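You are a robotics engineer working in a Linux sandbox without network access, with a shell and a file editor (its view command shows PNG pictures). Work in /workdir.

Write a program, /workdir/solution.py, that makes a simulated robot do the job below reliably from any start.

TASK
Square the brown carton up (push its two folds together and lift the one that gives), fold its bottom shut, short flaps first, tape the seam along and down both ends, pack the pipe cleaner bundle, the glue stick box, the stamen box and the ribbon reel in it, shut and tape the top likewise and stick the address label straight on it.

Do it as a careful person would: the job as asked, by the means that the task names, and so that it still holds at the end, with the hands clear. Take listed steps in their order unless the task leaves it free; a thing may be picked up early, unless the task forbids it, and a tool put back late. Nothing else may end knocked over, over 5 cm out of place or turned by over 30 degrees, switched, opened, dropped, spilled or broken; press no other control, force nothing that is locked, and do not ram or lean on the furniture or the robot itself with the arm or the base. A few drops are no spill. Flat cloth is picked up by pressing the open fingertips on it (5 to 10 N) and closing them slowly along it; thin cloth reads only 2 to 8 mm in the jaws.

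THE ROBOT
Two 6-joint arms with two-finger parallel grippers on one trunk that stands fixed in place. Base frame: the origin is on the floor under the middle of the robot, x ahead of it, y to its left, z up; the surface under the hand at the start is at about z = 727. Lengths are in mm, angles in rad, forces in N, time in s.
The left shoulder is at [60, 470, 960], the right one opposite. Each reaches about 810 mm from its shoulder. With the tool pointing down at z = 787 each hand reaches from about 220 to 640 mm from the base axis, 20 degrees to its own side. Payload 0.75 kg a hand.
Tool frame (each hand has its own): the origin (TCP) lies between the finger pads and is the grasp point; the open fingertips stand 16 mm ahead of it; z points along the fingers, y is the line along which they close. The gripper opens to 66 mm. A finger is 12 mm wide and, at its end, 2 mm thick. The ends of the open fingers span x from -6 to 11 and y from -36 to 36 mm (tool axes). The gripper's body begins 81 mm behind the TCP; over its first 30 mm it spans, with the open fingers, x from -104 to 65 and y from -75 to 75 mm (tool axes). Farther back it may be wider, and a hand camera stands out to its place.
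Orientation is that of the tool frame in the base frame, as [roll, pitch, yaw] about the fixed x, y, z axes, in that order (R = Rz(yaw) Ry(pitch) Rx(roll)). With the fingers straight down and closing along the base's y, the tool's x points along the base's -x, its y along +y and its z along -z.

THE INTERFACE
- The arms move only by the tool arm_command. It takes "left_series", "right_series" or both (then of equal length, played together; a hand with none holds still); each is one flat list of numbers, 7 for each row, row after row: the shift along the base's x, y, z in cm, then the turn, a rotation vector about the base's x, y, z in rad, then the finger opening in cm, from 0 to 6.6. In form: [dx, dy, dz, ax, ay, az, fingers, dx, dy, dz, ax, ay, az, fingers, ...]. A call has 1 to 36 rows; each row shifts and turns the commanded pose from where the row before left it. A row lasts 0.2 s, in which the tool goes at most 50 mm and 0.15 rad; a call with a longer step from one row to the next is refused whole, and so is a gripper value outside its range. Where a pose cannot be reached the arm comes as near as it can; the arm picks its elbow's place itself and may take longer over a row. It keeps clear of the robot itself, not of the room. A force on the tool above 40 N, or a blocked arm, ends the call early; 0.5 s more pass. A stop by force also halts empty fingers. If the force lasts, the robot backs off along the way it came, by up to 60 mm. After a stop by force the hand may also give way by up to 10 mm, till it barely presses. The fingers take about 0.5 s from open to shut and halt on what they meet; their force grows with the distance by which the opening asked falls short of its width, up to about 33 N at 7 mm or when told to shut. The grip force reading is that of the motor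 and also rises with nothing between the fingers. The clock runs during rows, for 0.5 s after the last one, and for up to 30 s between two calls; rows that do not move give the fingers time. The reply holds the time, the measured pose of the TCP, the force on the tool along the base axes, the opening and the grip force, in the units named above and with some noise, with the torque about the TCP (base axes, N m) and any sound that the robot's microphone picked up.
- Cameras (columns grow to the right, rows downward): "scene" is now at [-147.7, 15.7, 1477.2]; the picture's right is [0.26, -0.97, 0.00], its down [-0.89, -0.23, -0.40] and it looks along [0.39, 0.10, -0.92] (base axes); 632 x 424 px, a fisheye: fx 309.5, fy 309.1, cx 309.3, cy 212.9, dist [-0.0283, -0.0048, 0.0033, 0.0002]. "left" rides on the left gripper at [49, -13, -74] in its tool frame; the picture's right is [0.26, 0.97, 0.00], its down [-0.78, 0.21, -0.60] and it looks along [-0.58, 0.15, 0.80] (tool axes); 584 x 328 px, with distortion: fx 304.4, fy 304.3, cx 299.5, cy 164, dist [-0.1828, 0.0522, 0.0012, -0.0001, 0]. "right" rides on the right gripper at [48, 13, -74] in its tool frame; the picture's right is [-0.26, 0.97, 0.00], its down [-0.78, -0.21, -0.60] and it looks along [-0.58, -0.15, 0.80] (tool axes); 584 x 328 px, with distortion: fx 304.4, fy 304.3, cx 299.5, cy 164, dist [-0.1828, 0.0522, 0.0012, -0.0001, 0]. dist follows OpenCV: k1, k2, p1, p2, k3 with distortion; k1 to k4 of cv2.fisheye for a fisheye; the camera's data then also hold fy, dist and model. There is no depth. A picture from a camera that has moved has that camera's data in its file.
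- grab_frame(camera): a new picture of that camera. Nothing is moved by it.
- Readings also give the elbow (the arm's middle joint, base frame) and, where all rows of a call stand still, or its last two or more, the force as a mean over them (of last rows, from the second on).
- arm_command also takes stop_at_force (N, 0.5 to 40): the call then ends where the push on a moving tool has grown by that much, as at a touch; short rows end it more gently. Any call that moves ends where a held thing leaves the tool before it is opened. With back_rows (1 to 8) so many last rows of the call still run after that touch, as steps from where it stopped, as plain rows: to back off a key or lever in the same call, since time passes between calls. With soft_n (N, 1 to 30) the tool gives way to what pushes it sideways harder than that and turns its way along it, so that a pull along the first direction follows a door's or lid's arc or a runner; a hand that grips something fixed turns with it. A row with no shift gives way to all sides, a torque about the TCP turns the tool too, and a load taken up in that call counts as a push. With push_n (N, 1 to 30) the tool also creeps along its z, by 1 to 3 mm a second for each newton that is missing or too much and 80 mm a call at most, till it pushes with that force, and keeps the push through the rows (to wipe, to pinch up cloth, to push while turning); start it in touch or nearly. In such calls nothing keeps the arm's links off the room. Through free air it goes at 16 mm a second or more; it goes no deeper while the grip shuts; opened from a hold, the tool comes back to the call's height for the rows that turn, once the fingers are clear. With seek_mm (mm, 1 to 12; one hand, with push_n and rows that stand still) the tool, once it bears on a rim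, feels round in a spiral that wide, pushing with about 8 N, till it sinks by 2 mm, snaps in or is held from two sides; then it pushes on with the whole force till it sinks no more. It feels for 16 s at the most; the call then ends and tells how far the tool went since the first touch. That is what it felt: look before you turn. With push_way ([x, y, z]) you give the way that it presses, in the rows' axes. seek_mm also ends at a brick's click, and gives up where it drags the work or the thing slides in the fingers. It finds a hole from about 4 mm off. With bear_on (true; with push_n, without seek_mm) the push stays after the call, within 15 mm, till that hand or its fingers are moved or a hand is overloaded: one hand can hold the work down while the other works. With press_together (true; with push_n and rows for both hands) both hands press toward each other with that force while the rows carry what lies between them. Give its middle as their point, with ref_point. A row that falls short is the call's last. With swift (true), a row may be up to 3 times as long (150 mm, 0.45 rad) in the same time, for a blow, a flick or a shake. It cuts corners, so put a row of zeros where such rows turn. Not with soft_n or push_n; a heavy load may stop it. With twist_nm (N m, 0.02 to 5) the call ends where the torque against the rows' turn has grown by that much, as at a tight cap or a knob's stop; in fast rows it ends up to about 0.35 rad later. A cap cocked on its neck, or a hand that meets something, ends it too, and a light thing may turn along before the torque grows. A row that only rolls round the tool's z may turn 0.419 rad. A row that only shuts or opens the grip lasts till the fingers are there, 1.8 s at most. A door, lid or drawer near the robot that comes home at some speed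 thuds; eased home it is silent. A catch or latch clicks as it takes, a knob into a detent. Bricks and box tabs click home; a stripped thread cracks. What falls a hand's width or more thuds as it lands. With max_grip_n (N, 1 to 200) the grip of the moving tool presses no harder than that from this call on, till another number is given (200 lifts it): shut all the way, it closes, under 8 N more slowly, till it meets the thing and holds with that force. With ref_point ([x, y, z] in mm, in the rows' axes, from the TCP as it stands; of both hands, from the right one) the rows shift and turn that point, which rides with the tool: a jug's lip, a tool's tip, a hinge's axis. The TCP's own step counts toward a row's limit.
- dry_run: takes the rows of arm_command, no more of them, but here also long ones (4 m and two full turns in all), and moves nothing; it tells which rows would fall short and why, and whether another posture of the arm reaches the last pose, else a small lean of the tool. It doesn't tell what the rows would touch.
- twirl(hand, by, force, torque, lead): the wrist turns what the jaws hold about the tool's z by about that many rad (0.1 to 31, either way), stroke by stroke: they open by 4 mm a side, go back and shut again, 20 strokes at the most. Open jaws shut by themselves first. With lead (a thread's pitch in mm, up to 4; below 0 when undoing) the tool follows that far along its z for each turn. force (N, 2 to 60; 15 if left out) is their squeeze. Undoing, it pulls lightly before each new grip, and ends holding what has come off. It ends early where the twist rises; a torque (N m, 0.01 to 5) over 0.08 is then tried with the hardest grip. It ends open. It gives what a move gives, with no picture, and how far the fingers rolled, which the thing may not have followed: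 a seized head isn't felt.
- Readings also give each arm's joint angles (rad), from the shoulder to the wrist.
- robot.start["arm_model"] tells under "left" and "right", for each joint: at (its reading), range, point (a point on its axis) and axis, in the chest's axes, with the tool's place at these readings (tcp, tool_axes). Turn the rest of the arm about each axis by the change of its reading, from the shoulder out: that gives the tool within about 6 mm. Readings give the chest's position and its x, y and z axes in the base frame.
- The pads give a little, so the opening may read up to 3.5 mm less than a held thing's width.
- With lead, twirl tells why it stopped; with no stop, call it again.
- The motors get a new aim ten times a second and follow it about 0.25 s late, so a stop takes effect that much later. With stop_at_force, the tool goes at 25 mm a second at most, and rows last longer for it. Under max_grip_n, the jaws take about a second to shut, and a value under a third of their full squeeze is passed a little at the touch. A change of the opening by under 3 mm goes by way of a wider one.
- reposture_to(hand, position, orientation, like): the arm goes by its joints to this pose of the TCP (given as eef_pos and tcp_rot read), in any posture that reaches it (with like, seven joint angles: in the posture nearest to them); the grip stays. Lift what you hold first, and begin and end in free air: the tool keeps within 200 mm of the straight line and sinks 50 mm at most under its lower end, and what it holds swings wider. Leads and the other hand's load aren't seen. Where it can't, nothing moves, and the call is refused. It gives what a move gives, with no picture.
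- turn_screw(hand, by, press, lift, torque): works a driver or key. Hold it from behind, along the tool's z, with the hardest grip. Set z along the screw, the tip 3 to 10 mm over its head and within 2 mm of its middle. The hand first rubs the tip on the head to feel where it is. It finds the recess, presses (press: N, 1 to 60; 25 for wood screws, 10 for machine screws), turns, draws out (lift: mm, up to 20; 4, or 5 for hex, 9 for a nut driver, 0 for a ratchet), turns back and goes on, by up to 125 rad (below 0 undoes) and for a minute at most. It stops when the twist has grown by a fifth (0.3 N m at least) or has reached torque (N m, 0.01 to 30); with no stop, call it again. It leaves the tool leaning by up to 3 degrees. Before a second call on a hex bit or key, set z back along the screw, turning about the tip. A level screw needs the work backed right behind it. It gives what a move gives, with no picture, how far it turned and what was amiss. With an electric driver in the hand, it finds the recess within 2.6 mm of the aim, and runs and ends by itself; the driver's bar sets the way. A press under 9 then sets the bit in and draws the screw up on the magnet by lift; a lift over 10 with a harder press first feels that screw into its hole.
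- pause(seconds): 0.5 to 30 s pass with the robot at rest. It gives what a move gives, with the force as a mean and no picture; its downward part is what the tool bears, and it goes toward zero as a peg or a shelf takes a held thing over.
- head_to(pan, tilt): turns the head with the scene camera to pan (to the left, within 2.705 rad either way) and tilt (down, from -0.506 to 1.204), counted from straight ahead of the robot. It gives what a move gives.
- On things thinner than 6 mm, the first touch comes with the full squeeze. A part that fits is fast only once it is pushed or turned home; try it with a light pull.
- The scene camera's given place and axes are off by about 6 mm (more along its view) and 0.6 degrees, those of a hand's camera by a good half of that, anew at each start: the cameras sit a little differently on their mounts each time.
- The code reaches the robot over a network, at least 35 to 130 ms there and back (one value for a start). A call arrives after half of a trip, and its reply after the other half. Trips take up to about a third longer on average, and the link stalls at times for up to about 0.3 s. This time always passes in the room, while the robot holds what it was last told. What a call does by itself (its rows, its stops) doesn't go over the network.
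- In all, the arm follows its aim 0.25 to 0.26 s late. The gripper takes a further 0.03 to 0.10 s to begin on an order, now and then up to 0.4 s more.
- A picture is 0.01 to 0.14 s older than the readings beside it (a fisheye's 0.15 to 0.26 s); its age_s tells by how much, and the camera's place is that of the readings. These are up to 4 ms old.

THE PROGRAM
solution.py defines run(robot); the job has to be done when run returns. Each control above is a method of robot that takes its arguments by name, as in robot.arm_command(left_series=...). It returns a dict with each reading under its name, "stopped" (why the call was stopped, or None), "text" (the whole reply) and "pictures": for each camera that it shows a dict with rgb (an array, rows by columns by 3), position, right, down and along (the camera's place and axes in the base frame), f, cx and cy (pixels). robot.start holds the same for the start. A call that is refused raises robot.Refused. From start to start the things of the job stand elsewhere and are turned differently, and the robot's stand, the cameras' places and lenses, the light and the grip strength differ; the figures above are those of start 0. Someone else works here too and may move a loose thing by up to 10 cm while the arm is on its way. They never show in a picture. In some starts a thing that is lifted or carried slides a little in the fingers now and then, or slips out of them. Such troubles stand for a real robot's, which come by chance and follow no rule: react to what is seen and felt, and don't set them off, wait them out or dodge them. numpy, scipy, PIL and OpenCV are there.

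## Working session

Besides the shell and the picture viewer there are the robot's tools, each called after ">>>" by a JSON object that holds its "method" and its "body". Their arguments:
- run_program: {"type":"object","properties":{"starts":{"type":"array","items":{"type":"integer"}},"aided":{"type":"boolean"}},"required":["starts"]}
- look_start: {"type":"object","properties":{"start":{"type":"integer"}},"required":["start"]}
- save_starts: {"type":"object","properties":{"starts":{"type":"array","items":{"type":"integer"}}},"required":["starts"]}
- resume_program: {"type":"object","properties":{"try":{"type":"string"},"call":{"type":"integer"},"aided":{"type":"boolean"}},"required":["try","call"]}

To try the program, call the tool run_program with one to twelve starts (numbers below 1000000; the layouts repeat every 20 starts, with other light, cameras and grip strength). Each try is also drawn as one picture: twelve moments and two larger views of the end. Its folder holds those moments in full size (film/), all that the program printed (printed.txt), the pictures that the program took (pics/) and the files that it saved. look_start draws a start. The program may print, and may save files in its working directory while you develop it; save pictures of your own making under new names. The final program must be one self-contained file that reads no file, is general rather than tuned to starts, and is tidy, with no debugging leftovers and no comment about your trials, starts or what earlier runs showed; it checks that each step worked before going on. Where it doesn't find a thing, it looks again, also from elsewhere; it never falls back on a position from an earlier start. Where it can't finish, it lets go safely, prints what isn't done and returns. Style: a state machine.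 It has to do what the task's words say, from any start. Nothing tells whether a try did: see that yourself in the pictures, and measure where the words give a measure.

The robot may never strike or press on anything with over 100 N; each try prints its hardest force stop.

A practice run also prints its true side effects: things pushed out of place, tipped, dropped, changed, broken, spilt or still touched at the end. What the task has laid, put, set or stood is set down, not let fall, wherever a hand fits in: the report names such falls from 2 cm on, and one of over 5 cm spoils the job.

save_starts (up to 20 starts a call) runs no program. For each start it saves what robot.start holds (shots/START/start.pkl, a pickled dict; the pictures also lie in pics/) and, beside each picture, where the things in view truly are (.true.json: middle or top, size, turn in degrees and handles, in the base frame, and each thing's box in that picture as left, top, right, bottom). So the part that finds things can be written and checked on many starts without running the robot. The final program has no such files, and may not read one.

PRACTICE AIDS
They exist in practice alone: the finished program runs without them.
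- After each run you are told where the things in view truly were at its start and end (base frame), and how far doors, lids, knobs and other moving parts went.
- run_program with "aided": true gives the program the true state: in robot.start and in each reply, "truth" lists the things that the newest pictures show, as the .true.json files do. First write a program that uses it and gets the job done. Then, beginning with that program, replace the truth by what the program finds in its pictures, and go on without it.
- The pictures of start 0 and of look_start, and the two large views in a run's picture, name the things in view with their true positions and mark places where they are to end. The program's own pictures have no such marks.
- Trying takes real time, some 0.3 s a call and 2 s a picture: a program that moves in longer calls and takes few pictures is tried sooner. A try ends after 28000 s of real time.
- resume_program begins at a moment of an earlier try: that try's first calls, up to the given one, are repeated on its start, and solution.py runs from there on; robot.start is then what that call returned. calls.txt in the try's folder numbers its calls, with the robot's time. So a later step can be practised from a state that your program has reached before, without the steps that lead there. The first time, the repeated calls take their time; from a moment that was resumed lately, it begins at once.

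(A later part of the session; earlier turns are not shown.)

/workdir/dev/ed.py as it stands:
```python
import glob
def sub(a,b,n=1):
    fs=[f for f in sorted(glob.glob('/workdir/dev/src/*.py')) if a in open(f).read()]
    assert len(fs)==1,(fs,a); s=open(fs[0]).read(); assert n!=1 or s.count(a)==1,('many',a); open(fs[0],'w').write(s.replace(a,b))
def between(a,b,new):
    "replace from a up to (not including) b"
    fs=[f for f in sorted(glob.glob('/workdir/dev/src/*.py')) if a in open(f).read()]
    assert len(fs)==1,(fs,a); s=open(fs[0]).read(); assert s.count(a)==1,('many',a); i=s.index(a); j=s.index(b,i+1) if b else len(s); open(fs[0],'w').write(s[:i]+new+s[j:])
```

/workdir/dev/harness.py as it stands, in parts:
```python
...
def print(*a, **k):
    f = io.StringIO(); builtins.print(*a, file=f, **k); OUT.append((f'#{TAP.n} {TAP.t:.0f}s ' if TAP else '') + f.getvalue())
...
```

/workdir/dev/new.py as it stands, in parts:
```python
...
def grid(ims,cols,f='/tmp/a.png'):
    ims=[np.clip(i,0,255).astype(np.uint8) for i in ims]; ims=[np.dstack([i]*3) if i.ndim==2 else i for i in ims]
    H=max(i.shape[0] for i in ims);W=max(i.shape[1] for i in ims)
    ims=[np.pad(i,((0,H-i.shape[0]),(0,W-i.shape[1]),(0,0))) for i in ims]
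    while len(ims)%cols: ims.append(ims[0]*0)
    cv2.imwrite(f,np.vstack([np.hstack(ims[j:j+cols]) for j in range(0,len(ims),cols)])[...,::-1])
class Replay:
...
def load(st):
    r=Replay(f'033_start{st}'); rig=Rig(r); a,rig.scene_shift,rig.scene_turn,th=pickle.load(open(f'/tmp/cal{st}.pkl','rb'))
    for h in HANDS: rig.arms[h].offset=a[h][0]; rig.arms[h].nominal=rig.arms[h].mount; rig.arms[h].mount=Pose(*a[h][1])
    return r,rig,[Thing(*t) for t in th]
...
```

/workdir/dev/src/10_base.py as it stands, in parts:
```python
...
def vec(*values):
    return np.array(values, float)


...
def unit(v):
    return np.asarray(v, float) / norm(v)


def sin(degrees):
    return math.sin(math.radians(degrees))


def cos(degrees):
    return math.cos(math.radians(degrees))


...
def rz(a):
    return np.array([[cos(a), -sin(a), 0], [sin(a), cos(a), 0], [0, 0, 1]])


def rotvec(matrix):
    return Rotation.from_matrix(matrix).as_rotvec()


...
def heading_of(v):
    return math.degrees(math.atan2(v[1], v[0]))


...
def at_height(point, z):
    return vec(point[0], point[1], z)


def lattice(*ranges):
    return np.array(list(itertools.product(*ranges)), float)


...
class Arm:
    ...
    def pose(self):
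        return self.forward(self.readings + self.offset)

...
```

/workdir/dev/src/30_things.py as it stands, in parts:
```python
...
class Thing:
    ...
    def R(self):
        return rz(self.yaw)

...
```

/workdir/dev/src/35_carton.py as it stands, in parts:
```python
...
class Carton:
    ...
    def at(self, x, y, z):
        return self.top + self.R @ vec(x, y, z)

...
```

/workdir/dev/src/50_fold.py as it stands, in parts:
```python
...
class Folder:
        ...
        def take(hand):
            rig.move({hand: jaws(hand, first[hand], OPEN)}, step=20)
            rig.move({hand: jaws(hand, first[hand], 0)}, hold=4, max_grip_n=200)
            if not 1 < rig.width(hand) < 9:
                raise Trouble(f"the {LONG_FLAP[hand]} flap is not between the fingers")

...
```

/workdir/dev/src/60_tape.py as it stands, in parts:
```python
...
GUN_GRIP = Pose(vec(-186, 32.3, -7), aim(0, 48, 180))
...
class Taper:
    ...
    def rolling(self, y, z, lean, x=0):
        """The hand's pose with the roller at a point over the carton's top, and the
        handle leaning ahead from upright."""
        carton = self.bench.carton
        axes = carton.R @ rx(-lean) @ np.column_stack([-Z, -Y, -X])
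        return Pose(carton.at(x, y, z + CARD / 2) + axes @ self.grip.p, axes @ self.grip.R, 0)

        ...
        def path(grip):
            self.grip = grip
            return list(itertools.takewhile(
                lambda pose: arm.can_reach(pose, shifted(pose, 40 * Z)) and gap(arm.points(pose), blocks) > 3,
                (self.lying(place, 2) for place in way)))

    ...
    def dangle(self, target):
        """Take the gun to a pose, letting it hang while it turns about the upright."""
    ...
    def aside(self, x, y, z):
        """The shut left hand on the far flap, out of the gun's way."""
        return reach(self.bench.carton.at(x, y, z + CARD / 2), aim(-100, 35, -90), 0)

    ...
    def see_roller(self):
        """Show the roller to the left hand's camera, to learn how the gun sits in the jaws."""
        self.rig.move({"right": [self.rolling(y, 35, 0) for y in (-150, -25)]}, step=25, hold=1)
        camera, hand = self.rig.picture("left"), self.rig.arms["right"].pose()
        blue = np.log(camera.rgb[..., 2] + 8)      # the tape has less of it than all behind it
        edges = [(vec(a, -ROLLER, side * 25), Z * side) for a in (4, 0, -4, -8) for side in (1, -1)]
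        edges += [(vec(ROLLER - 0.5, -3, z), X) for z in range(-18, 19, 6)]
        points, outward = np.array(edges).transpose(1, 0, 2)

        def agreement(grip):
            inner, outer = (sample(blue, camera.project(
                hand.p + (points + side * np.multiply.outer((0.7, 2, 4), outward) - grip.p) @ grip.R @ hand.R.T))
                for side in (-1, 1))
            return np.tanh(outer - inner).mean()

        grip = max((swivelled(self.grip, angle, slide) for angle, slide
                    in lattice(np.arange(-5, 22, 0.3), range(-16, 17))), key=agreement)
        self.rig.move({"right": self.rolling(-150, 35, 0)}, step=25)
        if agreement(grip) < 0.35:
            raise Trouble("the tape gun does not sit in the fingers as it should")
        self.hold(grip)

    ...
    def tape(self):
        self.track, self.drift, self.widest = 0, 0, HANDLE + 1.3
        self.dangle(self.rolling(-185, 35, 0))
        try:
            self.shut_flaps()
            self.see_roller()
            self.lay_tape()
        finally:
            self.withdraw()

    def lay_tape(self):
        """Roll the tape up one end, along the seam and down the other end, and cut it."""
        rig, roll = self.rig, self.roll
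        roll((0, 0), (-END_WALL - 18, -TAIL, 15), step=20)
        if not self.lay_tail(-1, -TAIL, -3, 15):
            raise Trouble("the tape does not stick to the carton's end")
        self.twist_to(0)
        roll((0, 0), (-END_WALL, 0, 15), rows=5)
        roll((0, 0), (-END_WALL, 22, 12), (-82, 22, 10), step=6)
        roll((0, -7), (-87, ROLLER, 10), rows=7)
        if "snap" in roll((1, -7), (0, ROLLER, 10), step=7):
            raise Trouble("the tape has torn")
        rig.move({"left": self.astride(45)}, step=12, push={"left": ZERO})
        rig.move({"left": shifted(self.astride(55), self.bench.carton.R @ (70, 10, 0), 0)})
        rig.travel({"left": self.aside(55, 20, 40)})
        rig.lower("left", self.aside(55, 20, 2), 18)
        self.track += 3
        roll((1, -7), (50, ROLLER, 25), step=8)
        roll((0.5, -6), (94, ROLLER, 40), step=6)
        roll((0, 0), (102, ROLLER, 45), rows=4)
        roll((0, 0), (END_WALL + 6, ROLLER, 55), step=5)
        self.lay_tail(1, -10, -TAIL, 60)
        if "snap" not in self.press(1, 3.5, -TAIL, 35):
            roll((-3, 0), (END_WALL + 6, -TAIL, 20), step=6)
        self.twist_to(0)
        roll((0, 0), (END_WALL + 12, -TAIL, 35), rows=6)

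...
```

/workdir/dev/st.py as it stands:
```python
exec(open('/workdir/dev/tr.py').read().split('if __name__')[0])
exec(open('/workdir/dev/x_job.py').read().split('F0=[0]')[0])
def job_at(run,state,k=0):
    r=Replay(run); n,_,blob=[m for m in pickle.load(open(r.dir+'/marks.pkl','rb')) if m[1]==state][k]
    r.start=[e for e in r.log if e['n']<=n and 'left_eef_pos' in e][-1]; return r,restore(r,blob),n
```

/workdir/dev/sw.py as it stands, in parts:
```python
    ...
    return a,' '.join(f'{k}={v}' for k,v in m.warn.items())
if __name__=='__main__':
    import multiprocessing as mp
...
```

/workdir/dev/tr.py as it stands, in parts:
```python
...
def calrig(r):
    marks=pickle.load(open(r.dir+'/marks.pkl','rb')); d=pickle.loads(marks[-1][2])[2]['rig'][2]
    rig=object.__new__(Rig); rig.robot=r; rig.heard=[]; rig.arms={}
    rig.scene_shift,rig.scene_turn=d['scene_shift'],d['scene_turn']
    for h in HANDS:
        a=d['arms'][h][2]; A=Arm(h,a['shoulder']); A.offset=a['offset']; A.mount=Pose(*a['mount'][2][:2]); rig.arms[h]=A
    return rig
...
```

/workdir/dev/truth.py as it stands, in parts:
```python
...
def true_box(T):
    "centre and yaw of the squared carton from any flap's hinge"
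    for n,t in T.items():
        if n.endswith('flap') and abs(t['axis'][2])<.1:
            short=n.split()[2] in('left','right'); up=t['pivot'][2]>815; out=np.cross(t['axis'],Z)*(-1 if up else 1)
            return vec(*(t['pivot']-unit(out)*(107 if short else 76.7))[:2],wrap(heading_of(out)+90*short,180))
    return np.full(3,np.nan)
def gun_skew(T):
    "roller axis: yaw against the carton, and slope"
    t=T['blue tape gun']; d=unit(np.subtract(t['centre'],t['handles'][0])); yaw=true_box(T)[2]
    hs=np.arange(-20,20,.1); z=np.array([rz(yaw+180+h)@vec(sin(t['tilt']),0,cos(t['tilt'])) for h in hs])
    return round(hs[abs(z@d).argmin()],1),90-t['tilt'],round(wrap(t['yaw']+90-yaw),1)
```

```bash
cd /workdir/dev; cat rl.py | head -20; echo 12; python3 rl.py 058_start12 132 170 | cut -c1-150 | awk 'NR<=16 || NR%3==0'
```

```text
# rl.py RUN n0 n1: true roller against the true carton
exec(open('/workdir/dev/new.py').read())
r=Replay(sys.argv[1]); last=ZERO
for e in r.log:
    T={t['name']:t for t in e.get('truth',[])}; g=T.get('blue tape gun')
    if g and e['call']=='arm_command' and 'right_series' in e['kw'] and int(sys.argv[2])<=e['n']<=int(sys.argv[3]):
        b=true_box(T); h,s,_=gun_skew(T); z=rz(b[2]+180+h)@vec(cos(s),0,sin(s)); c,H=vec(*g['centre']),vec(*g['handles'][0]); d=unit(c-H)
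        if abs(d[2])>.9: z=rz(g['yaw']-90)@vec(cos(s),0,sin(s)) if 0 else z
        G=np.column_stack([d,np.cross(z,d),z])@rz(-heading_of([93,17.7])); top=906.2 if max(t['pivot'][2] for n,t in T.items() if n.endswith('flap'))>870 else 832.5
        p=((c+H)/2-G@vec(-187.5,41.15,0)-at_height(b,top))@rz(b[2])
        print(e['n'],p.round().astype(int),'lean',round(math.degrees(math.acos(-G[2,0]))),'yaw',round(h),'slope',s,'w',e['right_grip_width'],b.round().astype(int),*[l[6:] for l in e['text'].split('\n') if l.startswith('heard')])
12
133 [  37 -189    9] lean 7 yaw 0 slope -7 w 21.8 [ 350 -202   45]
136 [ 42 -28  14] lean 8 yaw 2 slope -8 w 21.8 [ 348 -204   45]
138 [  38 -156    7] lean 7 yaw 0 slope -7 w 21.8 [ 348 -204   45]
139 [  17 -151  -94] lean 15 yaw 0 slope 0 w 21.8 [ 348 -204   45]
140 [  12 -142  -94] lean 15 yaw 0 slope 0 w 21.8 [ 348 -204   45]
141 [  11 -124  -96] lean 14 yaw -2 slope 0 w 21.8 [ 348 -204   45]
142 [   9 -120  -96] lean 12 yaw -2 slope 0 w 21.8 [ 348 -204   45]
143 [   8 -122  -96] lean 12 yaw -3 slope 0 w 21.8 [ 348 -204   45]
144 [   9 -120  -96] lean 12 yaw -2 slope 0 w 21.8 [ 348 -204   45]
145 [   9 -122  -96] lean 13 yaw -3 slope 0 w 21.8 [ 348 -204   45]
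146 [  11 -121  -83] lean 13 yaw -4 slope 0 w 21.8 [ 348 -204   45]
147 [  12 -121  -66] lean 13 yaw -4 slope 0 w 21.8 [ 348 -204   45]
148 [  13 -120  -49] lean 13 yaw -3 slope 0 w 21.8 [ 348 -204   45]
149 [  16 -121  -45] lean 12 yaw -4 slope -1 w 21.8 [ 348 -204   45]
150 [  25 -120  -93] lean 12 yaw -3 slope -1 w 21.8 [ 348 -204   45]
151 [  24 -122  -96] lean 13 yaw -3 slope -1 w 21.8 [ 348 -204   45]
153 [  23 -121  -95] lean 12 yaw -3 slope -1 w 21.8 [ 348 -204   45]
156 [  22 -120  -66] lean 13 yaw -2 slope 0 w 21.8 [ 348 -204   45]
159 [   4 -122  -96] lean 12 yaw -4 slope -1 w 21.8 [ 348 -204   45]
162 [   3 -121  -95] lean 13 yaw -1 slope -1 w 21.8 [ 348 -204   45]
165 [   4 -121  -66] lean 13 yaw -2 slope -1 w 21.8 [ 348 -204   45]
168 [   4 -178   21] lean 11 yaw 1 slope -1 w 21.8 [ 348 -204   45]
```

```bash
cd /workdir/dev; grep -h "roller\b.*[0-9]" ../runs/058_*/out.txt | cut -c1-100 | head -40; ls *.py | tr '\n' ' '
```

```text
#166 438s   roller [  5.1 -26.6  34.5] true [  9.1 -23.4  30.8] miss [ 5.1 -1.6 -0.5] F [ 5. -3. -2.
#168 441s   roller [  -1.  -150.8   36.4] true [   3.2 -147.4   34.1] miss [-1.  -0.8  1.4] F [-2.  
#169 442s   roller [   6.  -140.9  -50.5] true [   4.3 -137.8  -50. ] miss [ 6.  -1.6  2.5] F [ 5. -
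#170 444s   roller [   1.4 -131.6  -50.7] true [   2.4 -128.7  -49.5] miss [ 5.5 -3.3  2.3] F [ 6. -
#171 445s   roller [   1.8 -119.5  -50.4] true [   1.2 -115.4  -49.6] miss [6.9 1.8 2.6] F [ 5. -3. 
#172 446s   roller [  -0.5 -121.5  -50.4] true [  -0.8 -116.2  -50.1] miss [ 5.9 -0.2  2.6] F [ 5. -
#173 447s   roller [  -1.2 -119.6  -50.3] true [   0.5 -117.1  -50. ] miss [4.8 1.6 2.7] F [ 4. -7. 
#174 448s   roller [  -1.8 -120.8  -50.4] true [  -0.9 -116.4  -50. ] miss [3.4 0.5 2.6] F [-0. -5. 
#175 450s   roller [  -1.7 -121.   -50.3] true [  -1.1 -116.4  -50. ] miss [2.2 0.3 2.7] F [-5. -2. 
#176 451s   roller [  -2.8 -120.1  -39.5] true [  -2.6 -115.   -39. ] miss [-0.1  1.1 -3.2] F [ 1. -
#177 452s   roller [  -0.1 -120.9  -22.1] true [  -0.2 -115.1  -22. ] miss [ 0.7  0.4 -2.4] F [ 2. -
#178 453s   roller [   0.4 -121.3   -4.8] true [   0.2 -115.1   -4. ] miss [ 1.1 -0.  -1.8] F [ 2. -
#179 455s   roller [   2.6 -119.3   -0.2] true [   6.  -118.4    0.6] miss [ 3.6  2.  -0.2] F [ 0. -
#180 458s   roller [  3.1 -83.   25. ] true [  4.7 -82.   25.5] miss [ 5.9 -1.   3. ] F [ 5. -2. -2.
#181 460s   roller [ -4.7 -84.4  11.4] true [ -3.3 -83.2  12.4] miss [ 0.3  2.6 -1.1] F [ 4. -2.  4.
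#182 463s   roller [-2.   0.5 12.6] true [-2.1  1.6 11.9] miss [-0.4  0.5  0.1] F [ 2. -1.  5.] box 
#188 476s   roller [ 1.7 52.9 11.8] true [ 2.2 55.7 11.8] miss [-1.   2.9 -0.7] F [-3. -2.  1.] box 
#189 479s   roller [ 4.7 94.3 12.2] true [ 3.7 96.5 11.7] miss [ 1.1  0.3 -0.3] F [-3. -4.  0.] box 
#190 481s   roller [ 1.1 99.5 12.5] true [  0.7 102.4  11.9] miss [-1.3 -2.5 -0. ] F [-3. -3. -5.] b
#191 484s   roller [  1.2 125.2  12.6] true [  2.7 128.6  11. ] miss [-2.6 -2.1  0.1] F [-3. -4. -5.
#192 485s   roller [  1.4 124.7  -8.8] true [  0.8 126.6  -9.3] miss [-3.7 -3.6  1.2] F [-4. -5. -4.
#193 487s   roller [  2.6 121.7 -10.8] true [  1.3 126.2 -14.8] miss [-3.5  0.4 -0.8] F [ 3.  9. -6.
#194 488s   roller [  3.7 117.9  -9.7] true [  3.  126.  -17.3] miss [-2.7 -3.4  0.3] F [ 3.  7. -5.
#195 489s   roller [  3.9 118.5 -11.8] true [  4.5 125.9 -18.1] miss [-2.  -2.7 -1.8] F [ 4. 10. -6.
#196 490s   roller [  2.7 117.6 -10.6] true [  3.  125.1 -18.5] miss [-2.6 -3.7 -0.6] F [ 5. 10. -7.
#197 492s   roller [  3.6 120.4 -13.8] true [  4.6 125.  -18.5] miss [-1.9 -0.9 -3.8] F [ 4. 10. -6.
#198 493s   roller [  3.5 120.7 -22. ] true [  1.6 124.6 -25.5] miss [-2.5 -0.5  2.4] F [ 1. 10. -2.
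#199 494s   roller [  3.5 121.2 -36.2] true [ -0.  124.8 -39. ] miss [-3.7 -0.1  2.5] F [ 0.  8. -2.
#200 495s   roller [  3.2 121.4 -49.8] true [ -0.1 124.8 -53. ] miss [-5.   0.2  3.2] F [-0.  8. -1.
#201 499s   roller [  7.3 122.9 -53.4] true [  1.5 128.8 -55.5] miss [-2.   1.6 -0.4] F [ 3. 11. -3.
#202 500s   roller [  5.4 130.1 -53.2] true [ 12.8 147.4 -62.2] miss [-2.2 -3.2 -0.2] F [-3. -4. -5.
#203 503s   roller [ 10.1 166.6  58.4] true [ 24.5 173.7  55.9] miss [ 3.   1.6 -1.6] F [ 1. -0. -6.
#205 508s   roller [   4.2 -194.6   80. ] true [  21.8 -190.5   74.7] miss [ 0.8 -4.6  0. ] F [-4.  
#184 440s   roller [  5.7 -26.9  35.6] true [ 11.9 -26.6  35.2] miss [ 5.7 -1.9  0.6] F [ 6. -2. -2.
#186 442s   roller [   1.9 -153.2   38.6] true [   9.6 -153.8   37.5] miss [ 1.9 -3.2  3.6] F [-3.  
#187 444s   roller [   5.5 -139.9  -51. ] true [   4.4 -138.2  -51.1] miss [ 5.5 -0.6  2. ] F [ 5. -
#188 445s   roller [  -0.2 -131.3  -51.6] true [  -1.7 -132.2  -52. ] miss [ 3.7 -3.1  1.4] F [ 4. -
#189 446s   roller [   2.9 -115.6  -51.3] true [   2.5 -115.3  -52.1] miss [6.6 5.7 1.7] F [ 5. -3. 
#190 447s   roller [  -0.8 -121.4  -51. ] true [  -2.1 -115.8  -52.7] miss [ 4.9 -0.2  2. ] F [ 5. -
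#191 448s   roller [  -2.3 -119.   -52.3] true [  -1.5 -114.4  -52.7] miss [2.8 2.2 0.7] F [ 2. -5. 
all.py base0.py cal1.py cal2.py cal3.py cal4.py cal5.py calall.py ct.py e1.py e2.py e3.py ed.py harness.py jt.py lay.py lib.py mock.py mock2.py mock3.py mock_more.py mont.py mv.py new.py ok_label.py ok_long.py ok_short.py ok_square.py ok_tape.py ok_turn.py pc.py pe.py plat.py raw.py rl.py sf.py st.py sw.py t1.py t2.py t3.py t4.py t4b.py t5.py t6.py tr.py truth.py tw.py vis.py x1.py x_collect.py x_exp.py x_fine.py x_job.py 
```

```bash
cd /workdir/dev; grep -n "see_roller\|swivel" x_job.py | cut -c1-260; grep -H "swivel\|grip \[" ../runs/05[48]_*/out.txt | sed 's/.*runs.//; s/.out.txt//' | cut -c1-100 | head -40; cat > g1.py <<'EOF'
exec(open('/workdir/dev/st.py').read())
r,job,n=job_at('058_start12','tape',0)
ks=[f for f,c in r.frames if f>n and c=='left'][:2]
grid([r.pic(job.rig,k).rgb for k in ks],2); print(ks)
EOF
python3 g1.py
```

```text
63:        if 'right' in paths and sys._getframe(2).f_code.co_name in('roll','see_roller') and rig.arms['right'].loaded:
67:    watch(Taper,'see_roller',lambda t,r:print('  grip',t.grip.p-GUN_GRIP.p,np.degrees(rotvec(t.grip.R@GUN_GRIP.R.T))[1].round(1)))
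054_start0:#176 414s   grip [-2.2  0.  -0.2] -1.9
054_start0:#247 548s   grip [-3.8  0.  -0.8] -7.3
054_start1:#177 442s   grip [-5.7  0.  -0.7] -6.4
054_start1:#247 570s   grip [-5.2  0.  -0.2] -1.9
054_start1:#317 698s   grip [-0.2  0.  -0.1] -1.3
054_start10:#143 340s   grip [-2.5  0.  -0.4] -4.0
054_start10:#213 470s   grip [-3.3  0.  -0.3] -2.5
054_start10:#283 599s   grip [-2.4  0.  -0.3] -3.1
054_start14:#172 392s   grip [-3.3  0.  -0.3] -2.5
054_start14:#242 521s   grip [-3.9  0.   0.1] 0.5
054_start14:#317 678s   grip [-3.9  0.   0.1] 0.5
054_start14:#549 1187s   grip [-4.  0.  0.] 0.2
054_start15:#140 341s   grip [ 1.  0. -0.] -0.1
054_start2:#199 503s   grip [-2.4  0.  -0.3] -3.1
054_start2:#270 638s   grip [-3.4  0.  -0.4] -3.4
054_start2:#341 775s   grip [-1.5  0.  -0.4] -4.0
054_start3:#147 355s   grip [-0.5  0.  -0.4] -4.0
054_start3:#217 488s   grip [-1.4  0.  -0.4] -3.4
054_start3:#285 618s   grip [-0.5  0.  -0.5] -4.3
054_start4:#183 456s   grip [-1.2  0.  -0.2] -1.6
054_start4:#474 1071s   grip [-3.  0.  0.] 0.2
054_start6:#156 372s   grip [-0.4  0.  -0.3] -3.1
054_start6:#226 500s   grip [-1.5  0.  -0.4] -4.0
054_start6:#296 628s   grip [-2.3  0.  -0.3] -2.8
054_start7:#156 370s   grip [-1.3  0.  -0.3] -2.5
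054_start7:#226 500s   grip [-1.3  0.  -0.3] -2.8
054_start7:#296 629s   grip [-3.2  0.  -0.1] -1.3
054_start8:#191 522s   grip [-0.9  0.   0.1] 0.8
054_start8:#264 681s   grip [-1.  0.  0.] 0.2
058_start0:#168 441s   grip [-4.2  0.  -0.2] -1.6
058_start1:#186 442s   grip [-1.3  0.  -0.2] -2.2
058_start11:#181 482s   grip [ 0.6  0.  -0.4] -3.4
058_start12:#138 350s   grip [14.1  0.  -0.9] -7.9
058_start12:#222 521s   grip [-3.1  0.  -0.1] -1.0
058_start15:#136 346s   grip [ 0.9  0.  -0.1] -1.0
058_start18:#203 489s   grip [-0.1  0.  -0.1] -0.7
058_start18:#295 674s   grip [-1.  0. -0.] -0.1
058_start2:#194 512s   grip [-0.4  0.  -0.4] -3.7
058_start2:#270 678s   grip [-1.3  0.  -0.3] -2.8
058_start2:#553 1331s   grip [-2.3  0.  -0.2] -2.2
[137, 221]
```

View /tmp/a.png

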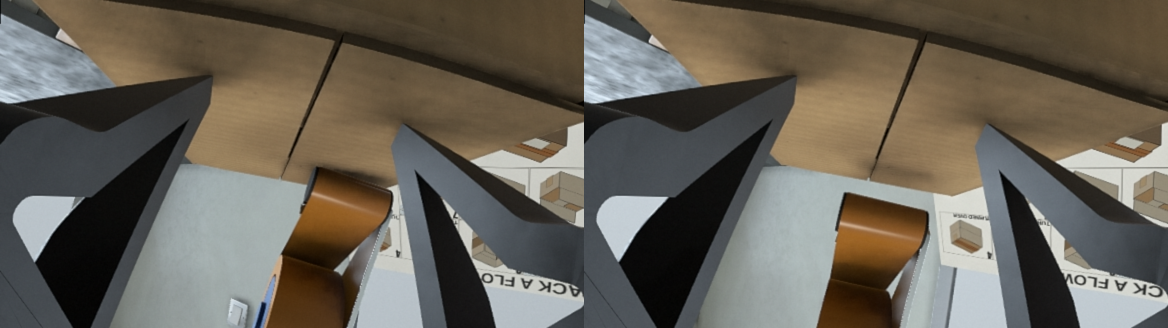

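```bash
cd /workdir/dev; python3 - <<'EOF'
exec(open('ed.py').read())
sub('lattice(np.arange(-5, 22, 0.3), range(-16, 17))','lattice(np.arange(-5, 22, 0.3), range(-36, 9))')
sub('[self.rolling(y, 35, 0) for y in (-150, -25)]','[self.rolling(y, 44, 0) for y in (-150, -25)]')
sub('self.rolling(-150, 35, 0)}','self.rolling(-150, 44, 0)}')
sub('self.dangle(self.rolling(-185, 35, 0))','self.dangle(self.rolling(-185, 44, 0))')
EOF
cat > sr.py <<'EOF'
exec(open('/workdir/dev/st.py').read())
for d in sorted(glob.glob('/workdir/runs/'+sys.argv[1])):
    run=os.path.basename(d); out=run
    for i in range(5):
        try: r,job,n=job_at(run,'tape',i)
        except Exception: break
        ks=[f for f,c in r.frames if n<f<n+12 and c=='left']
        if not ks: continue
        r.at(job.rig,ks[0]); job.rig.move=lambda *a,**k:None
        try: job.taper.see_roller(); t=job.taper; out+=f" ({(t.grip.p-GUN_GRIP.p)[0]:.0f},{np.degrees(rotvec(t.grip.R@GUN_GRIP.R.T))[1]:.0f})"
        except Trouble: out+=' FAIL'
    print(out)
EOF
python3 sr.py '05[238]_*' | tr '\n' ';'; echo; python3 rl.py 058_start18 222 243 | cut -c1-100
```

```text
052_start0;052_start1 (-1,-9) (-9,-13) (2,-8);052_start13 (-2,-3) (-2,-3);052_start19 (1,-1) (-2,-0);052_start2 (-3,-8);052_start4 (-1,-4) FAIL;052_start5 (-4,-8) (-3,-8);052_start7 (-3,-6);053_start1;058_start0 (-4,-2);058_start1 (-1,-2);058_start11 (1,-3);058_start12 (-34,-9) (-3,-1);058_start15 (1,-1);058_start17;058_start18 (-0,-1) (-1,-0);058_start2 (-0,-4) (-1,-3) (-2,-2);058_start3 (1,-4) (-0,-3);058_start6 (-0,-2);058_start7 (-1,-2) (-2,-2);058_start9 (-0,-1);
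223 [ 2 50 12] lean 26 yaw 2 slope 0 w 21.8 [ 362 -199   43]  rip
224 [-5 95 11] lean 40 yaw 2 slope 1 w 21.8 [ 363 -199   44]  rip, rip, rip
225 [-5 99 13] lean 45 yaw 0 slope 0 w 21.8 [ 363 -199   44]
226 [ -7 125  15] lean 56 yaw -1 slope 0 w 21.8 [ 363 -199   44]
227 [ -2 125  -9] lean 60 yaw 0 slope 0 w 21.8 [ 363 -199   44]
228 [ -3 122 -13] lean 59 yaw -1 slope 0 w 21.9 [ 363 -199   44]
229 [ -4 122 -13] lean 59 yaw 0 slope 0 w 21.9 [ 364 -198   44]  rip
230 [ -1 121  -9] lean 60 yaw -6 slope 1 w 22.1 [ 373 -198   49]
231 [  5 123   0] lean 63 yaw -10 slope 4 w 22.1 [ 382 -199   55]  rip
232 [  3 115   7] lean 65 yaw -10 slope 5 w 22.1 [ 382 -199   55]
233 [  1 115   6] lean 68 yaw -12 slope 5 w 21.9 [ 382 -199   55]
234 [ -8 116   7] lean 71 yaw -13 slope 7 w 21.9 [ 382 -199   55]
235 [-52 130 -20] lean 70 yaw -20 slope 12 w 21.9 [ 382 -200   55]
236 [-48 139 -27] lean 68 yaw -20 slope 12 w 21.8 [ 381 -200   55]  snap
237 [-39 135  14] lean 69 yaw -20 slope 12 w 21.8 [ 381 -200   55]
238 [-41 131  18] lean 69 yaw -20 slope 12 w 21.8 [ 381 -200   55]
239 [-42 124  20] lean 70 yaw -20 slope 12 w 21.8 [ 381 -200   55]
240 [-41 123  20] lean 70 yaw -20 slope 12 w 21.8 [ 381 -200   55]
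241 [-16 189  72] lean 21 yaw -14 slope 18 w 21.8 [ 381 -200   55]
243 [ -81 -172   93] lean 18 yaw -12 slope 18 w 21.8 [ 377 -203   54]
```

```bash
cd /workdir/dev; python3 - <<'EOF'
exec(open('ed.py').read())
sub('range(-36, 9)','range(-44, 9)')
EOF
python3 tr.py 058_start18 221 232 | cut -c1-135; cat > lw.py <<'EOF'
# box motion during the last wall
exec(open('/workdir/dev/tr.py').read().split('if __name')[0])
for d in sorted(glob.glob('/workdir/runs/'+sys.argv[1])):
    r=Replay(os.path.basename(d)); M=pickle.load(open(d+'/marks.pkl','rb')); rig=calrig(r)
    for (n0,st,_),(n1,_,_) in zip(M,M[1:]):
        if st!='tape': continue
        E=[e for e in r.log if n0<e['n']<=n1 and e['call']=='arm_command']
        L=[i for i,e in enumerate(E) if 'left_series' in e['kw']]
        if len(L)<6: continue
        seg=E[L[-2]:L[-1]]; B=[true_box({t['name']:t for t in e['truth']}) for e in seg]; rig.take(seg[0]); P=rig.arms['left'].pose()
        print(d[-11:],n0,'tip',((P.p+16*P.R[:,2]-at_height(B[0],0))@rz(B[0][2])).round(0),'Fl',np.round(seg[0]['left_contact_force']),'top',(B[4]-B[0]).round(0),'wall',(B[-1]-B[4]).round(0),len(seg))
EOF
python3 lw.py '05[48]_*'
```

```text
221  517 L[386.3 -150.7 921.1] F[1 -1 1] w0 R[368.8 -191.4 1096.3] F[1 0 0] w22 C[ 305 -255  853] y43 t90 bbf=90 lbf=90 fbf=90 rbf=90 l
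222  520 L[385.8 -148.1 907.1] F[1 -3 20] w0 R[368.4 -190.6 1097.2] F[1 1 3] w22 C[ 305 -254  854] y43 t90 bbf=90 lbf=90 fbf=90 rbf=90 
223  523 L[388.2 -146.  905.8] F[-1 1 20] w0 R[308.5 -115.7 1090.3] F[0 -4 1] w22 C[ 307 -252  854] y44 t90 bbf=90 lbf=90 fbf=90 rbf=90
224  527 L[388.1 -146.2 906.6] F[0 1 20] w0 R[245.5 -58.2 1072.8] F[0 -4 0] w22 C[ 307 -252  854] y44 t90 bbf=90 lbf=90 fbf=90 rbf=90 l
225  528 L[388.2 -146.  906.3] F[1 -1 20] w0 R[231.3 -45.7 1066.2] F[0 -5 -5] w22 C[ 307 -252  854] y44 t90 bbf=90 lbf=90 fbf=90 rbf=90
226  531 L[388.2 -146.  906.3] F[1 -1 21] w0 R[198.4  -9.9 1047.7] F[1 -5 -5] w22 C[ 307 -252  854] y44 t90 bbf=90 lbf=90 fbf=90 rbf=90
227  532 L[388.2 -146.  906.3] F[1 -1 19] w0 R[193.1  -1. 1013.7] F[0 -4 -4] w22 C[ 307 -252  854] y44 t90 bbf=90 lbf=90 fbf=90 rbf=90 
228  534 L[388.2 -146.  906.3] F[2 -4 20] w0 R[196.5  -3.9 1011.7] F[-4 10 -6] w22 C[ 307 -252  854] y44 t90 bbf=90 lbf=90 fbf=90 rbf=9
229  535 L[388.2 -146.  906.3] F[2 -3 19] w0 R[197.  -5.5 1012.5] F[-5 9 -5] w22 C[ 309 -253  854] y44 t90 bbf=90 lbf=90 fbf=90 rbf=90 
230  536 L[392.5 -143.7 906.3] F[2 -2 20] w0 R[199.6  -8.2 1012.2] F[-5 10 -6] w22 C[ 324 -258  854] y50 t90 bbf=90 lbf=90 fbf=90 rbf=9
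231  537 L[396. -142.1 906.3] F[4 -2 19] w0 R[200.5  -8.4 1013.7] F[-4 3 -4] w22 C[ 338 -263  853] y55 t90 bbf=90 lbf=90 fbf=90 rbf=90 
232  538 L[396.3 -142.4 907.1] F[2 0 21] w0 R[204.7  -9.2 1015.9] F[-3 0 -3] w22 C[ 338 -263  853] y55 t90 bbf=90 lbf=90 fbf=90 rbf=90 Traceback (most recent call last):
  File "/workdir/dev/lw.py", line 11, in <module>
    print(d[-11:],n0,'tip',((P.p+16*P.R[:,2]-at_height(B[0],0))@rz(B[0][2])).round(0),'Fl',np.round(seg[0]['left_contact_force']),'top',(B[4]-B[0]).round(0),'wall',(B[-1]-B[4]).round(0),len(seg))
                                                                                                                                         ~^^^
IndexError: list index out of range
```

```bash
cd /workdir/dev; sed -i 's/if len(L)<6: continue/if len(L)<6 or L[-1]-L[-2]<8: continue/' lw.py; python3 lw.py '05[48]_*' | sed 's/\.//g; s/  */ /g'
```

```text
054_start10 276 tip [ 59 24 905] Fl [ 0 1 22] top [0 0 0] wall [0 0 0] 17
054_start14 235 tip [ 58 23 905] Fl [ 7 -7 22] top [0 1 0] wall [ 6 -1 3] 17
054_start14 310 tip [ 60 27 905] Fl [ 1 -2 18] top [2 1 0] wall [0 0 0] 26
054_start14 541 tip [ 57 25 831] Fl [-5 6 21] top [0 0 0] wall [ 0 -1 0] 17
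054_start15 132 tip [ 57 23 908] Fl [ 5 -3 24] top [-1 0 0] wall [1 0 0] 17
/054_start4 175 tip [ 58 20 906] Fl [-2 2 21] top [0 0 0] wall [0 0 0] 17
/054_start4 465 tip [ 58 19 832] Fl [-4 7 24] top [1 0 0] wall [0 0 0] 17
/054_start8 182 tip [ 52 20 905] Fl [-0 -0 20] top [0 0 0] wall [0 0 0] 17
/054_start8 257 tip [ 55 27 906] Fl [-0 3 24] top [ 0 -1 0] wall [0 0 0] 17
/058_start0 161 tip [ 56 20 906] Fl [ 4 -3 24] top [0 0 0] wall [ 0 -0 0] 17
/058_start1 179 tip [ 51 23 907] Fl [ 4 -4 22] top [0 0 0] wall [1 1 0] 17
058_start11 174 tip [ 56 18 907] Fl [-3 2 21] top [0 0 0] wall [0 0 0] 17
058_start12 215 tip [ 63 15 906] Fl [ 5 -4 25] top [0 0 0] wall [0 0 0] 17
058_start15 129 tip [ 59 21 910] Fl [-2 0 20] top [1 1 0] wall [0 0 0] 17
058_start18 288 tip [ 56 27 906] Fl [ 2 -1 23] top [0 0 0] wall [0 0 0] 17
/058_start2 187 tip [ 55 22 906] Fl [ 3 -3 19] top [1 0 0] wall [0 1 0] 17
/058_start2 263 tip [ 59 27 905] Fl [ 6 -6 21] top [0 0 0] wall [0 0 0] 17
/058_start2 545 tip [ 57 24 831] Fl [ 0 3 23] top [0 0 0] wall [0 0 0] 17
/058_start3 129 tip [ 56 23 906] Fl [ 1 1 21] top [ 0 -1 0] wall [0 0 0] 17
/058_start3 203 tip [ 61 24 906] Fl [-1 1 22] top [0 0 0] wall [0 0 0] 17
/058_start6 153 tip [ 54 31 906] Fl [ 5 -4 22] top [0 1 0] wall [ 1 -0 0] 17
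/058_start7 150 tip [ 51 26 906] Fl [ 2 -2 21] top [0 0 0] wall [ 0 -0 0] 17
/058_start7 430 tip [ 54 24 832] Fl [ 1 0 23] top [0 0 0] wall [ 0 -0 0] 17
/058_start9 182 tip [ 56 20 907] Fl [ 1 -2 20] top [0 0 0] wall [ 0 -0 0] 17
```

```bash
cd /workdir/dev; python3 - <<'EOF'
exec(open('ed.py').read())
sub('self.aside(55, 20, 2), 18)','self.aside(55, 20, 2), 24)')
EOF
python3 ct.py '058_start[23]'; python3 rl.py 058_start2 195 228 | cut -c1-100 | sed 's/  */ /g; s/slope//'; 
```

```text
058_start2 [244, 246] True False [(np.float64(1.0), 0.112), (np.float64(1.0), 0.184), (np.float64(0.43), -0.002)]
058_start2 [336, 338] True True [(np.float64(1.0), 0.111), (np.float64(1.0), 0.205), (np.float64(1.0), 0.194)]
058_start2 [602, 604] False True [(np.float64(1.0), 0.117), (np.float64(1.0), 0.18), (np.float64(1.0), 0.194)]
058_start3 [186, 188] True False [(np.float64(1.0), 0.175), (np.float64(1.0), 0.193), (np.float64(0.43), -0.001)]
058_start3 [276, 278] True True [(np.float64(1.0), 0.178), (np.float64(1.0), 0.184), (np.float64(1.0), 0.194)]
195 [ 16 -141 -52] lean 14 yaw 2  -1 w 21.9 [ 355 -210 44]
196 [ 11 -131 -51] lean 14 yaw 2  -1 w 21.9 [ 355 -210 44]
197 [ 11 -120 -52] lean 14 yaw 2  -1 w 21.9 [ 355 -210 44]
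198 [ 11 -120 -52] lean 14 yaw 2  -1 w 21.9 [ 355 -210 44]
199 [ 12 -119 -52] lean 14 yaw 0  -2 w 22.1 [ 355 -210 44]
200 [ 12 -120 -53] lean 15 yaw -1  -2 w 22.1 [ 355 -210 44]
201 [ 10 -119 -53] lean 15 yaw 1  -1 w 22.2 [ 355 -210 44]
202 [ 15 -120 -41] lean 15 yaw -2  -2 w 22.6 [ 355 -210 44]
203 [ 19 -121 -23] lean 16 yaw -2  -3 w 22.9 [ 355 -210 44]
204 [ 21 -121 -6] lean 16 yaw -3  -4 w 23.2 [ 355 -210 44] rip
205 [ 25 -120 -2] lean 15 yaw 2  -5 w 21.9 [ 355 -210 44]
206 [ 24 -84 20] lean 11 yaw 2  -5 w 21.9 [ 355 -210 44]
207 [ 19 -85 13] lean 10 yaw 3  -5 w 21.9 [ 355 -210 44] rip
208 [17 1 13] lean 10 yaw 3  -5 w 21.9 [ 355 -210 44] rip, rip
214 [12 48 12] lean 25 yaw 1  -3 w 22.1 [ 361 -207 47] rip, rip
215 [10 89 12] lean 40 yaw 2  -1 w 22.1 [ 361 -207 47] rip, rip
216 [ 7 98 12] lean 44 yaw 0  -2 w 21.9 [ 361 -207 47]
217 [ 12 123 10] lean 54 yaw 1  -2 w 21.9 [ 361 -207 47]
218 [ 11 126 -12] lean 58 yaw 1  -1 w 21.9 [ 361 -207 47]
219 [ 10 125 -22] lean 55 yaw 0  -2 w 22.6 [ 361 -207 47]
220 [ 10 124 -24] lean 54 yaw -1  -2 w 23.2 [ 361 -207 47]
221 [ 6 125 -25] lean 53 yaw -4  -2 w 24.5 [ 362 -207 47] rip
222 [ 5 124 -20] lean 54 yaw -5  -2 w 25.3 [ 362 -207 47]
223 [ 8 124 -19] lean 55 yaw -5  -2 w 25.4 [ 362 -207 47] rip
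224 [ 9 125 -31] lean 55 yaw -4  -1 w 25.4 [ 362 -207 47] rip
225 [ 8 125 -44] lean 56 yaw -5  -1 w 25.4 [ 362 -207 47] rip
226 [ 10 126 -60] lean 55 yaw -6  -3 w 26.1 [ 362 -207 47]
227 [ 11 130 -56] lean 32 yaw -6  0 w 26.1 [ 362 -206 47] snap
228 [ 23 161 -66] lean 24 yaw -8  -4 w 25.1 [ 362 -206 47]
```

View /tmp/a.png

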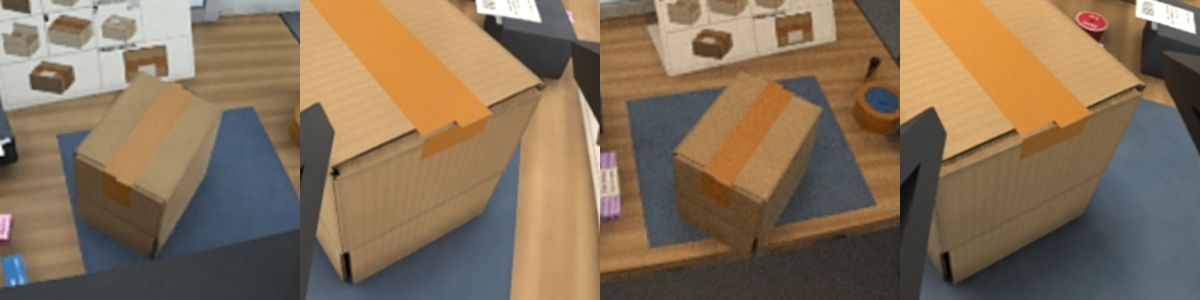

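```bash
cd /workdir/dev; sed -n 58,68p x_job.py | cut -c1-330; cat > fw.py <<'EOF'
# first wall statistics from the logs
import glob,sys,re,numpy as np
for d in sorted(glob.glob('/workdir/runs/'+sys.argv[1])):
    L=open(d+'/out.txt').read().splitlines()
    for i,l in enumerate(L):
        if '  grip [' not in l: continue
        R=[x for x in L[i+1:i+16] if 'roller [' in x][:10]
        fit=[x for x in L[:i] if ' fit ' in x][-1]; e=np.array(re.search(r'err \[([^]]*)\]',fit).group(1).split(),float)
        g=lambda x,k:np.array(re.search(k+r' \[([^]]*)\]',x).group(1).split(),float)
        res=next((x for x in L[i:] if '== check_tape' in x),'')
        print(d[-11:].strip('/'),l.split()[0],'boxerr %3.0f'%(e[0]*.72+e[1]*.69),'x',[int(g(x,'true')[0]) for x in R[6:]],'model',[int(g(x,'roller')[0]) for x in R[6:]],'z',int(g(R[6],'true')[2]),'rip',[k for k,x in enumerate(R[6:]) if 'rip' in x],re.findall(r'w ?=? ?([0-9.]+)',R[-1]),'BAD' if 'None' in res else '')
EOF
python3 fw.py '058_*'
```

```text
    watch(Bench,'see_flat',lambda b,r,c:print('  flat',r,'err',r-true_place(TAP.T,'flat carton')))
    watch(Folder,'drag',lambda f,r,place,side,shift:print('  drag',place,side,shift[:2],'plan',dragged(place,side,shift),'got',true_place(TAP.T,'flat carton') if TAP.T else ''))
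    watch(Handler,'pick',lambda h,r,name,g:print('  pick',name,g.hand,g.pose.p,h.rig.width(g.hand)))
    watch(Handler,'put',lambda h,r,hand,pose:print('  put',pose.p))
    def rolled(rig,r,paths,**k):
        if 'right' in paths and sys._getframe(2).f_code.co_name in('roll','see_roller') and rig.arms['right'].loaded:
            c=job.bench.carton; own,true=((p-c.at(0,0,CARD/2))@c.R for p in true_gun(job.taper))
            print('  roller',own,'true',true,'miss',rig.miss('right')@c.R,'F',(vec(*rig.reply['right_contact_force'])@c.R).round(),'box',true_box(fresh())-c.place)
    if globals().get('ROLL'): watch(Rig,'move',rolled)
    watch(Taper,'see_roller',lambda t,r:print('  grip',t.grip.p-GUN_GRIP.p,np.degrees(rotvec(t.grip.R@GUN_GRIP.R.T))[1].round(1)))
    def packed(h,r,names):
058_start0 #168 boxerr   5 x [-1, -2, 0, 0] model [-1, -2, 0, 0] z -50 rip [] [] 
058_start1 #186 boxerr  -2 x [-1, -2, -1, -1] model [0, -1, 0, 0] z -52 rip [] [] 
058_start11 #181 boxerr  -1 x [-1, 0, -1, 0] model [-1, -1, -1, -1] z -51 rip [] [] 
058_start12 #138 boxerr   5 x [-7, -7, -6, -3] model [-2, -1, 0, 0] z -95 rip [] [] BAD
058_start12 #222 boxerr   4 x [-7, -6, -5, -3] model [0, -1, 0, 2] z -52 rip [] [] 
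058_start15 #136 boxerr   3 x [-7, -5, -3, -4] model [-2, -1, 0, 0] z -55 rip [] [] 
058_start18 #203 boxerr  -1 x [0, 0, 0, 2] model [0, -1, -1, 4] z -51 rip [] [] BAD
058_start18 #295 boxerr  -2 x [1, 0, 2, 4] model [-1, -3, -1, 1] z -49 rip [] [] 
058_start2 #194 boxerr  -3 x [-1, -1, 1, 1] model [0, -1, 0, 0] z -53 rip [] [] BAD
058_start2 #270 boxerr   4 x [3, 3, 3, 2] model [-1, -1, 0, 0] z -53 rip [] [] 
058_start2 #553 boxerr  -1 x [0, 3, 3, 3] model [-1, -2, 0, 1] z -50 rip [] [] 
058_start3 #136 boxerr   3 x [0, -2, 0, 1] model [-1, -2, 0, 0] z -52 rip [] [] BAD
058_start3 #210 boxerr   4 x [1, 3, 4, 3] model [-1, -3, 0, 0] z -51 rip [] [] 
058_start6 #160 boxerr  -3 x [0, -2, -1, 1] model [-1, -1, 0, 0] z -52 rip [] [] 
058_start7 #157 boxerr  -4 x [5, 6, 6, 6] model [-1, 0, 0, 0] z -53 rip [] [] 
058_start7 #437 boxerr  -3 x [4, 6, 10, 7] model [0, -1, 0, 0] z -53 rip [] [] 
058_start9 #189 boxerr  -1 x [-2, -2, -3, -2] model [0, 0, 0, 0] z -51 rip [] [] 
```

```bash
cd /workdir/dev; cat > fw.py <<'EOF'
# first wall statistics (true roller vs true carton)
exec(open('/workdir/dev/new.py').read())
import re
def roller(e):
    T={t['name']:t for t in e.get('truth',[])}; g=T['blue tape gun']
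    b=true_box(T); h,s,_=gun_skew(T); z=rz(b[2]+180+h)@vec(cos(s),0,sin(s)); c,H=vec(*g['centre']),vec(*g['handles'][0]); d=unit(c-H)
    G=np.column_stack([d,np.cross(z,d),z])@rz(-heading_of([93,17.7])); top=906.2 if max(t['pivot'][2] for n,t in T.items() if n.endswith('flap'))>870 else 832.5
    return ((c+H)/2-G@vec(-187.5,41.15,0)-at_height(b,top))@rz(b[2])
if __name__=='__main__':
  for d in sorted(glob.glob('/workdir/runs/'+sys.argv[1])):
    L=open(d+'/out.txt').read().splitlines(); r=Replay(os.path.basename(d))
    for i,l in enumerate(L):
        if '  grip [' not in l: continue
        n=int(l.split()[0][1:]); E=[r.by[k] for k in range(n+7,n+11)]
        fit=[x for x in L[:i] if ' fit ' in x][-1]; e=np.array(re.search(r'err \[([^]]*)\]',fit).group(1).split(),float)
        res=next((x for x in L[i:] if '== check_tape' in x),'')
        try: print(d[-11:].strip('/'),n,'boxerr %2.0f %2.0f'%(e[0]*.72+e[1]*.69,e[2]*2.1),'x',[int(roller(x)[0]) for x in E],'top',[int(roller(r.by[n+k])[0]) for k in (13,14)],'rip',[k for k,x in enumerate(E) if 'rip' in ''.join(t for t in x['text'].split('\n') if t.startswith('heard'))],E[-1]['right_grip_width'],'BAD' if 'None' in res else '')
        except Exception as x: print(d[-11:],n,repr(x))
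EOF
python3 fw.py '058_*'
```

```text
058_start0 168 boxerr  5  4 x [10, 11, 14, 14] top [7, 6] rip [1, 3] 21.9 
058_start1 186 boxerr -2 -1 x [10, 11, 15, 14] top [9, -3] rip [1, 2, 3] 22.4 
058_start11 181 boxerr -1  3 x [7, 6, 9, 9] top [3, 0] rip [1, 3] 22.1 
058_start12 138 boxerr  5  2 x [8, 10, 12, 13] top [23, 23] rip [] 21.8 BAD
058_start12 222 boxerr  4 -0 x [2, 2, 4, 5] top [0, 1] rip [1, 3] 22.1 
058_start15 136 boxerr  3  4 x [8, 7, 12, 12] top [6, 0] rip [1, 2, 3] 21.8 
058_start18 203 boxerr -1  2 x [2, 0, 1, 3] top [-4, -6] rip [1, 3] 21.9 BAD
058_start18 295 boxerr -2  1 x [3, 3, 6, 7] top [-1, 0] rip [2] 21.9 
058_start2 194 boxerr -3 -1 x [10, 14, 18, 21] top [19, 17] rip [3] 23.2 BAD
058_start2 270 boxerr  4  7 x [20, 22, 26, 26] top [41, 43] rip [] 23.0 
058_start2 553 boxerr -1  2 x [3, 10, 11, 9] top [5, 1] rip [2, 3] 23.5 
058_start3 136 boxerr  3  6 x [13, 15, 19, 23] top [18, 9] rip [3] 22.9 BAD
058_start3 210 boxerr  4  6 x [20, 21, 23, 26] top [38, 40] rip [] 23.2 
058_start6 160 boxerr -3  1 x [12, 10, 12, 15] top [10, 4] rip [2, 3] 22.2 
058_start7 157 boxerr -4  0 x [15, 18, 21, 22] top [20, 12] rip [2, 3] 22.7 
058_start7 437 boxerr -3  1 x [4, 8, 12, 12] top [7, 10] rip [0, 1, 3] 23.2 
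058_start9 189 boxerr -1  0 x [3, 2, 1, 5] top [-3, 0] rip [1, 3] 21.9 
```

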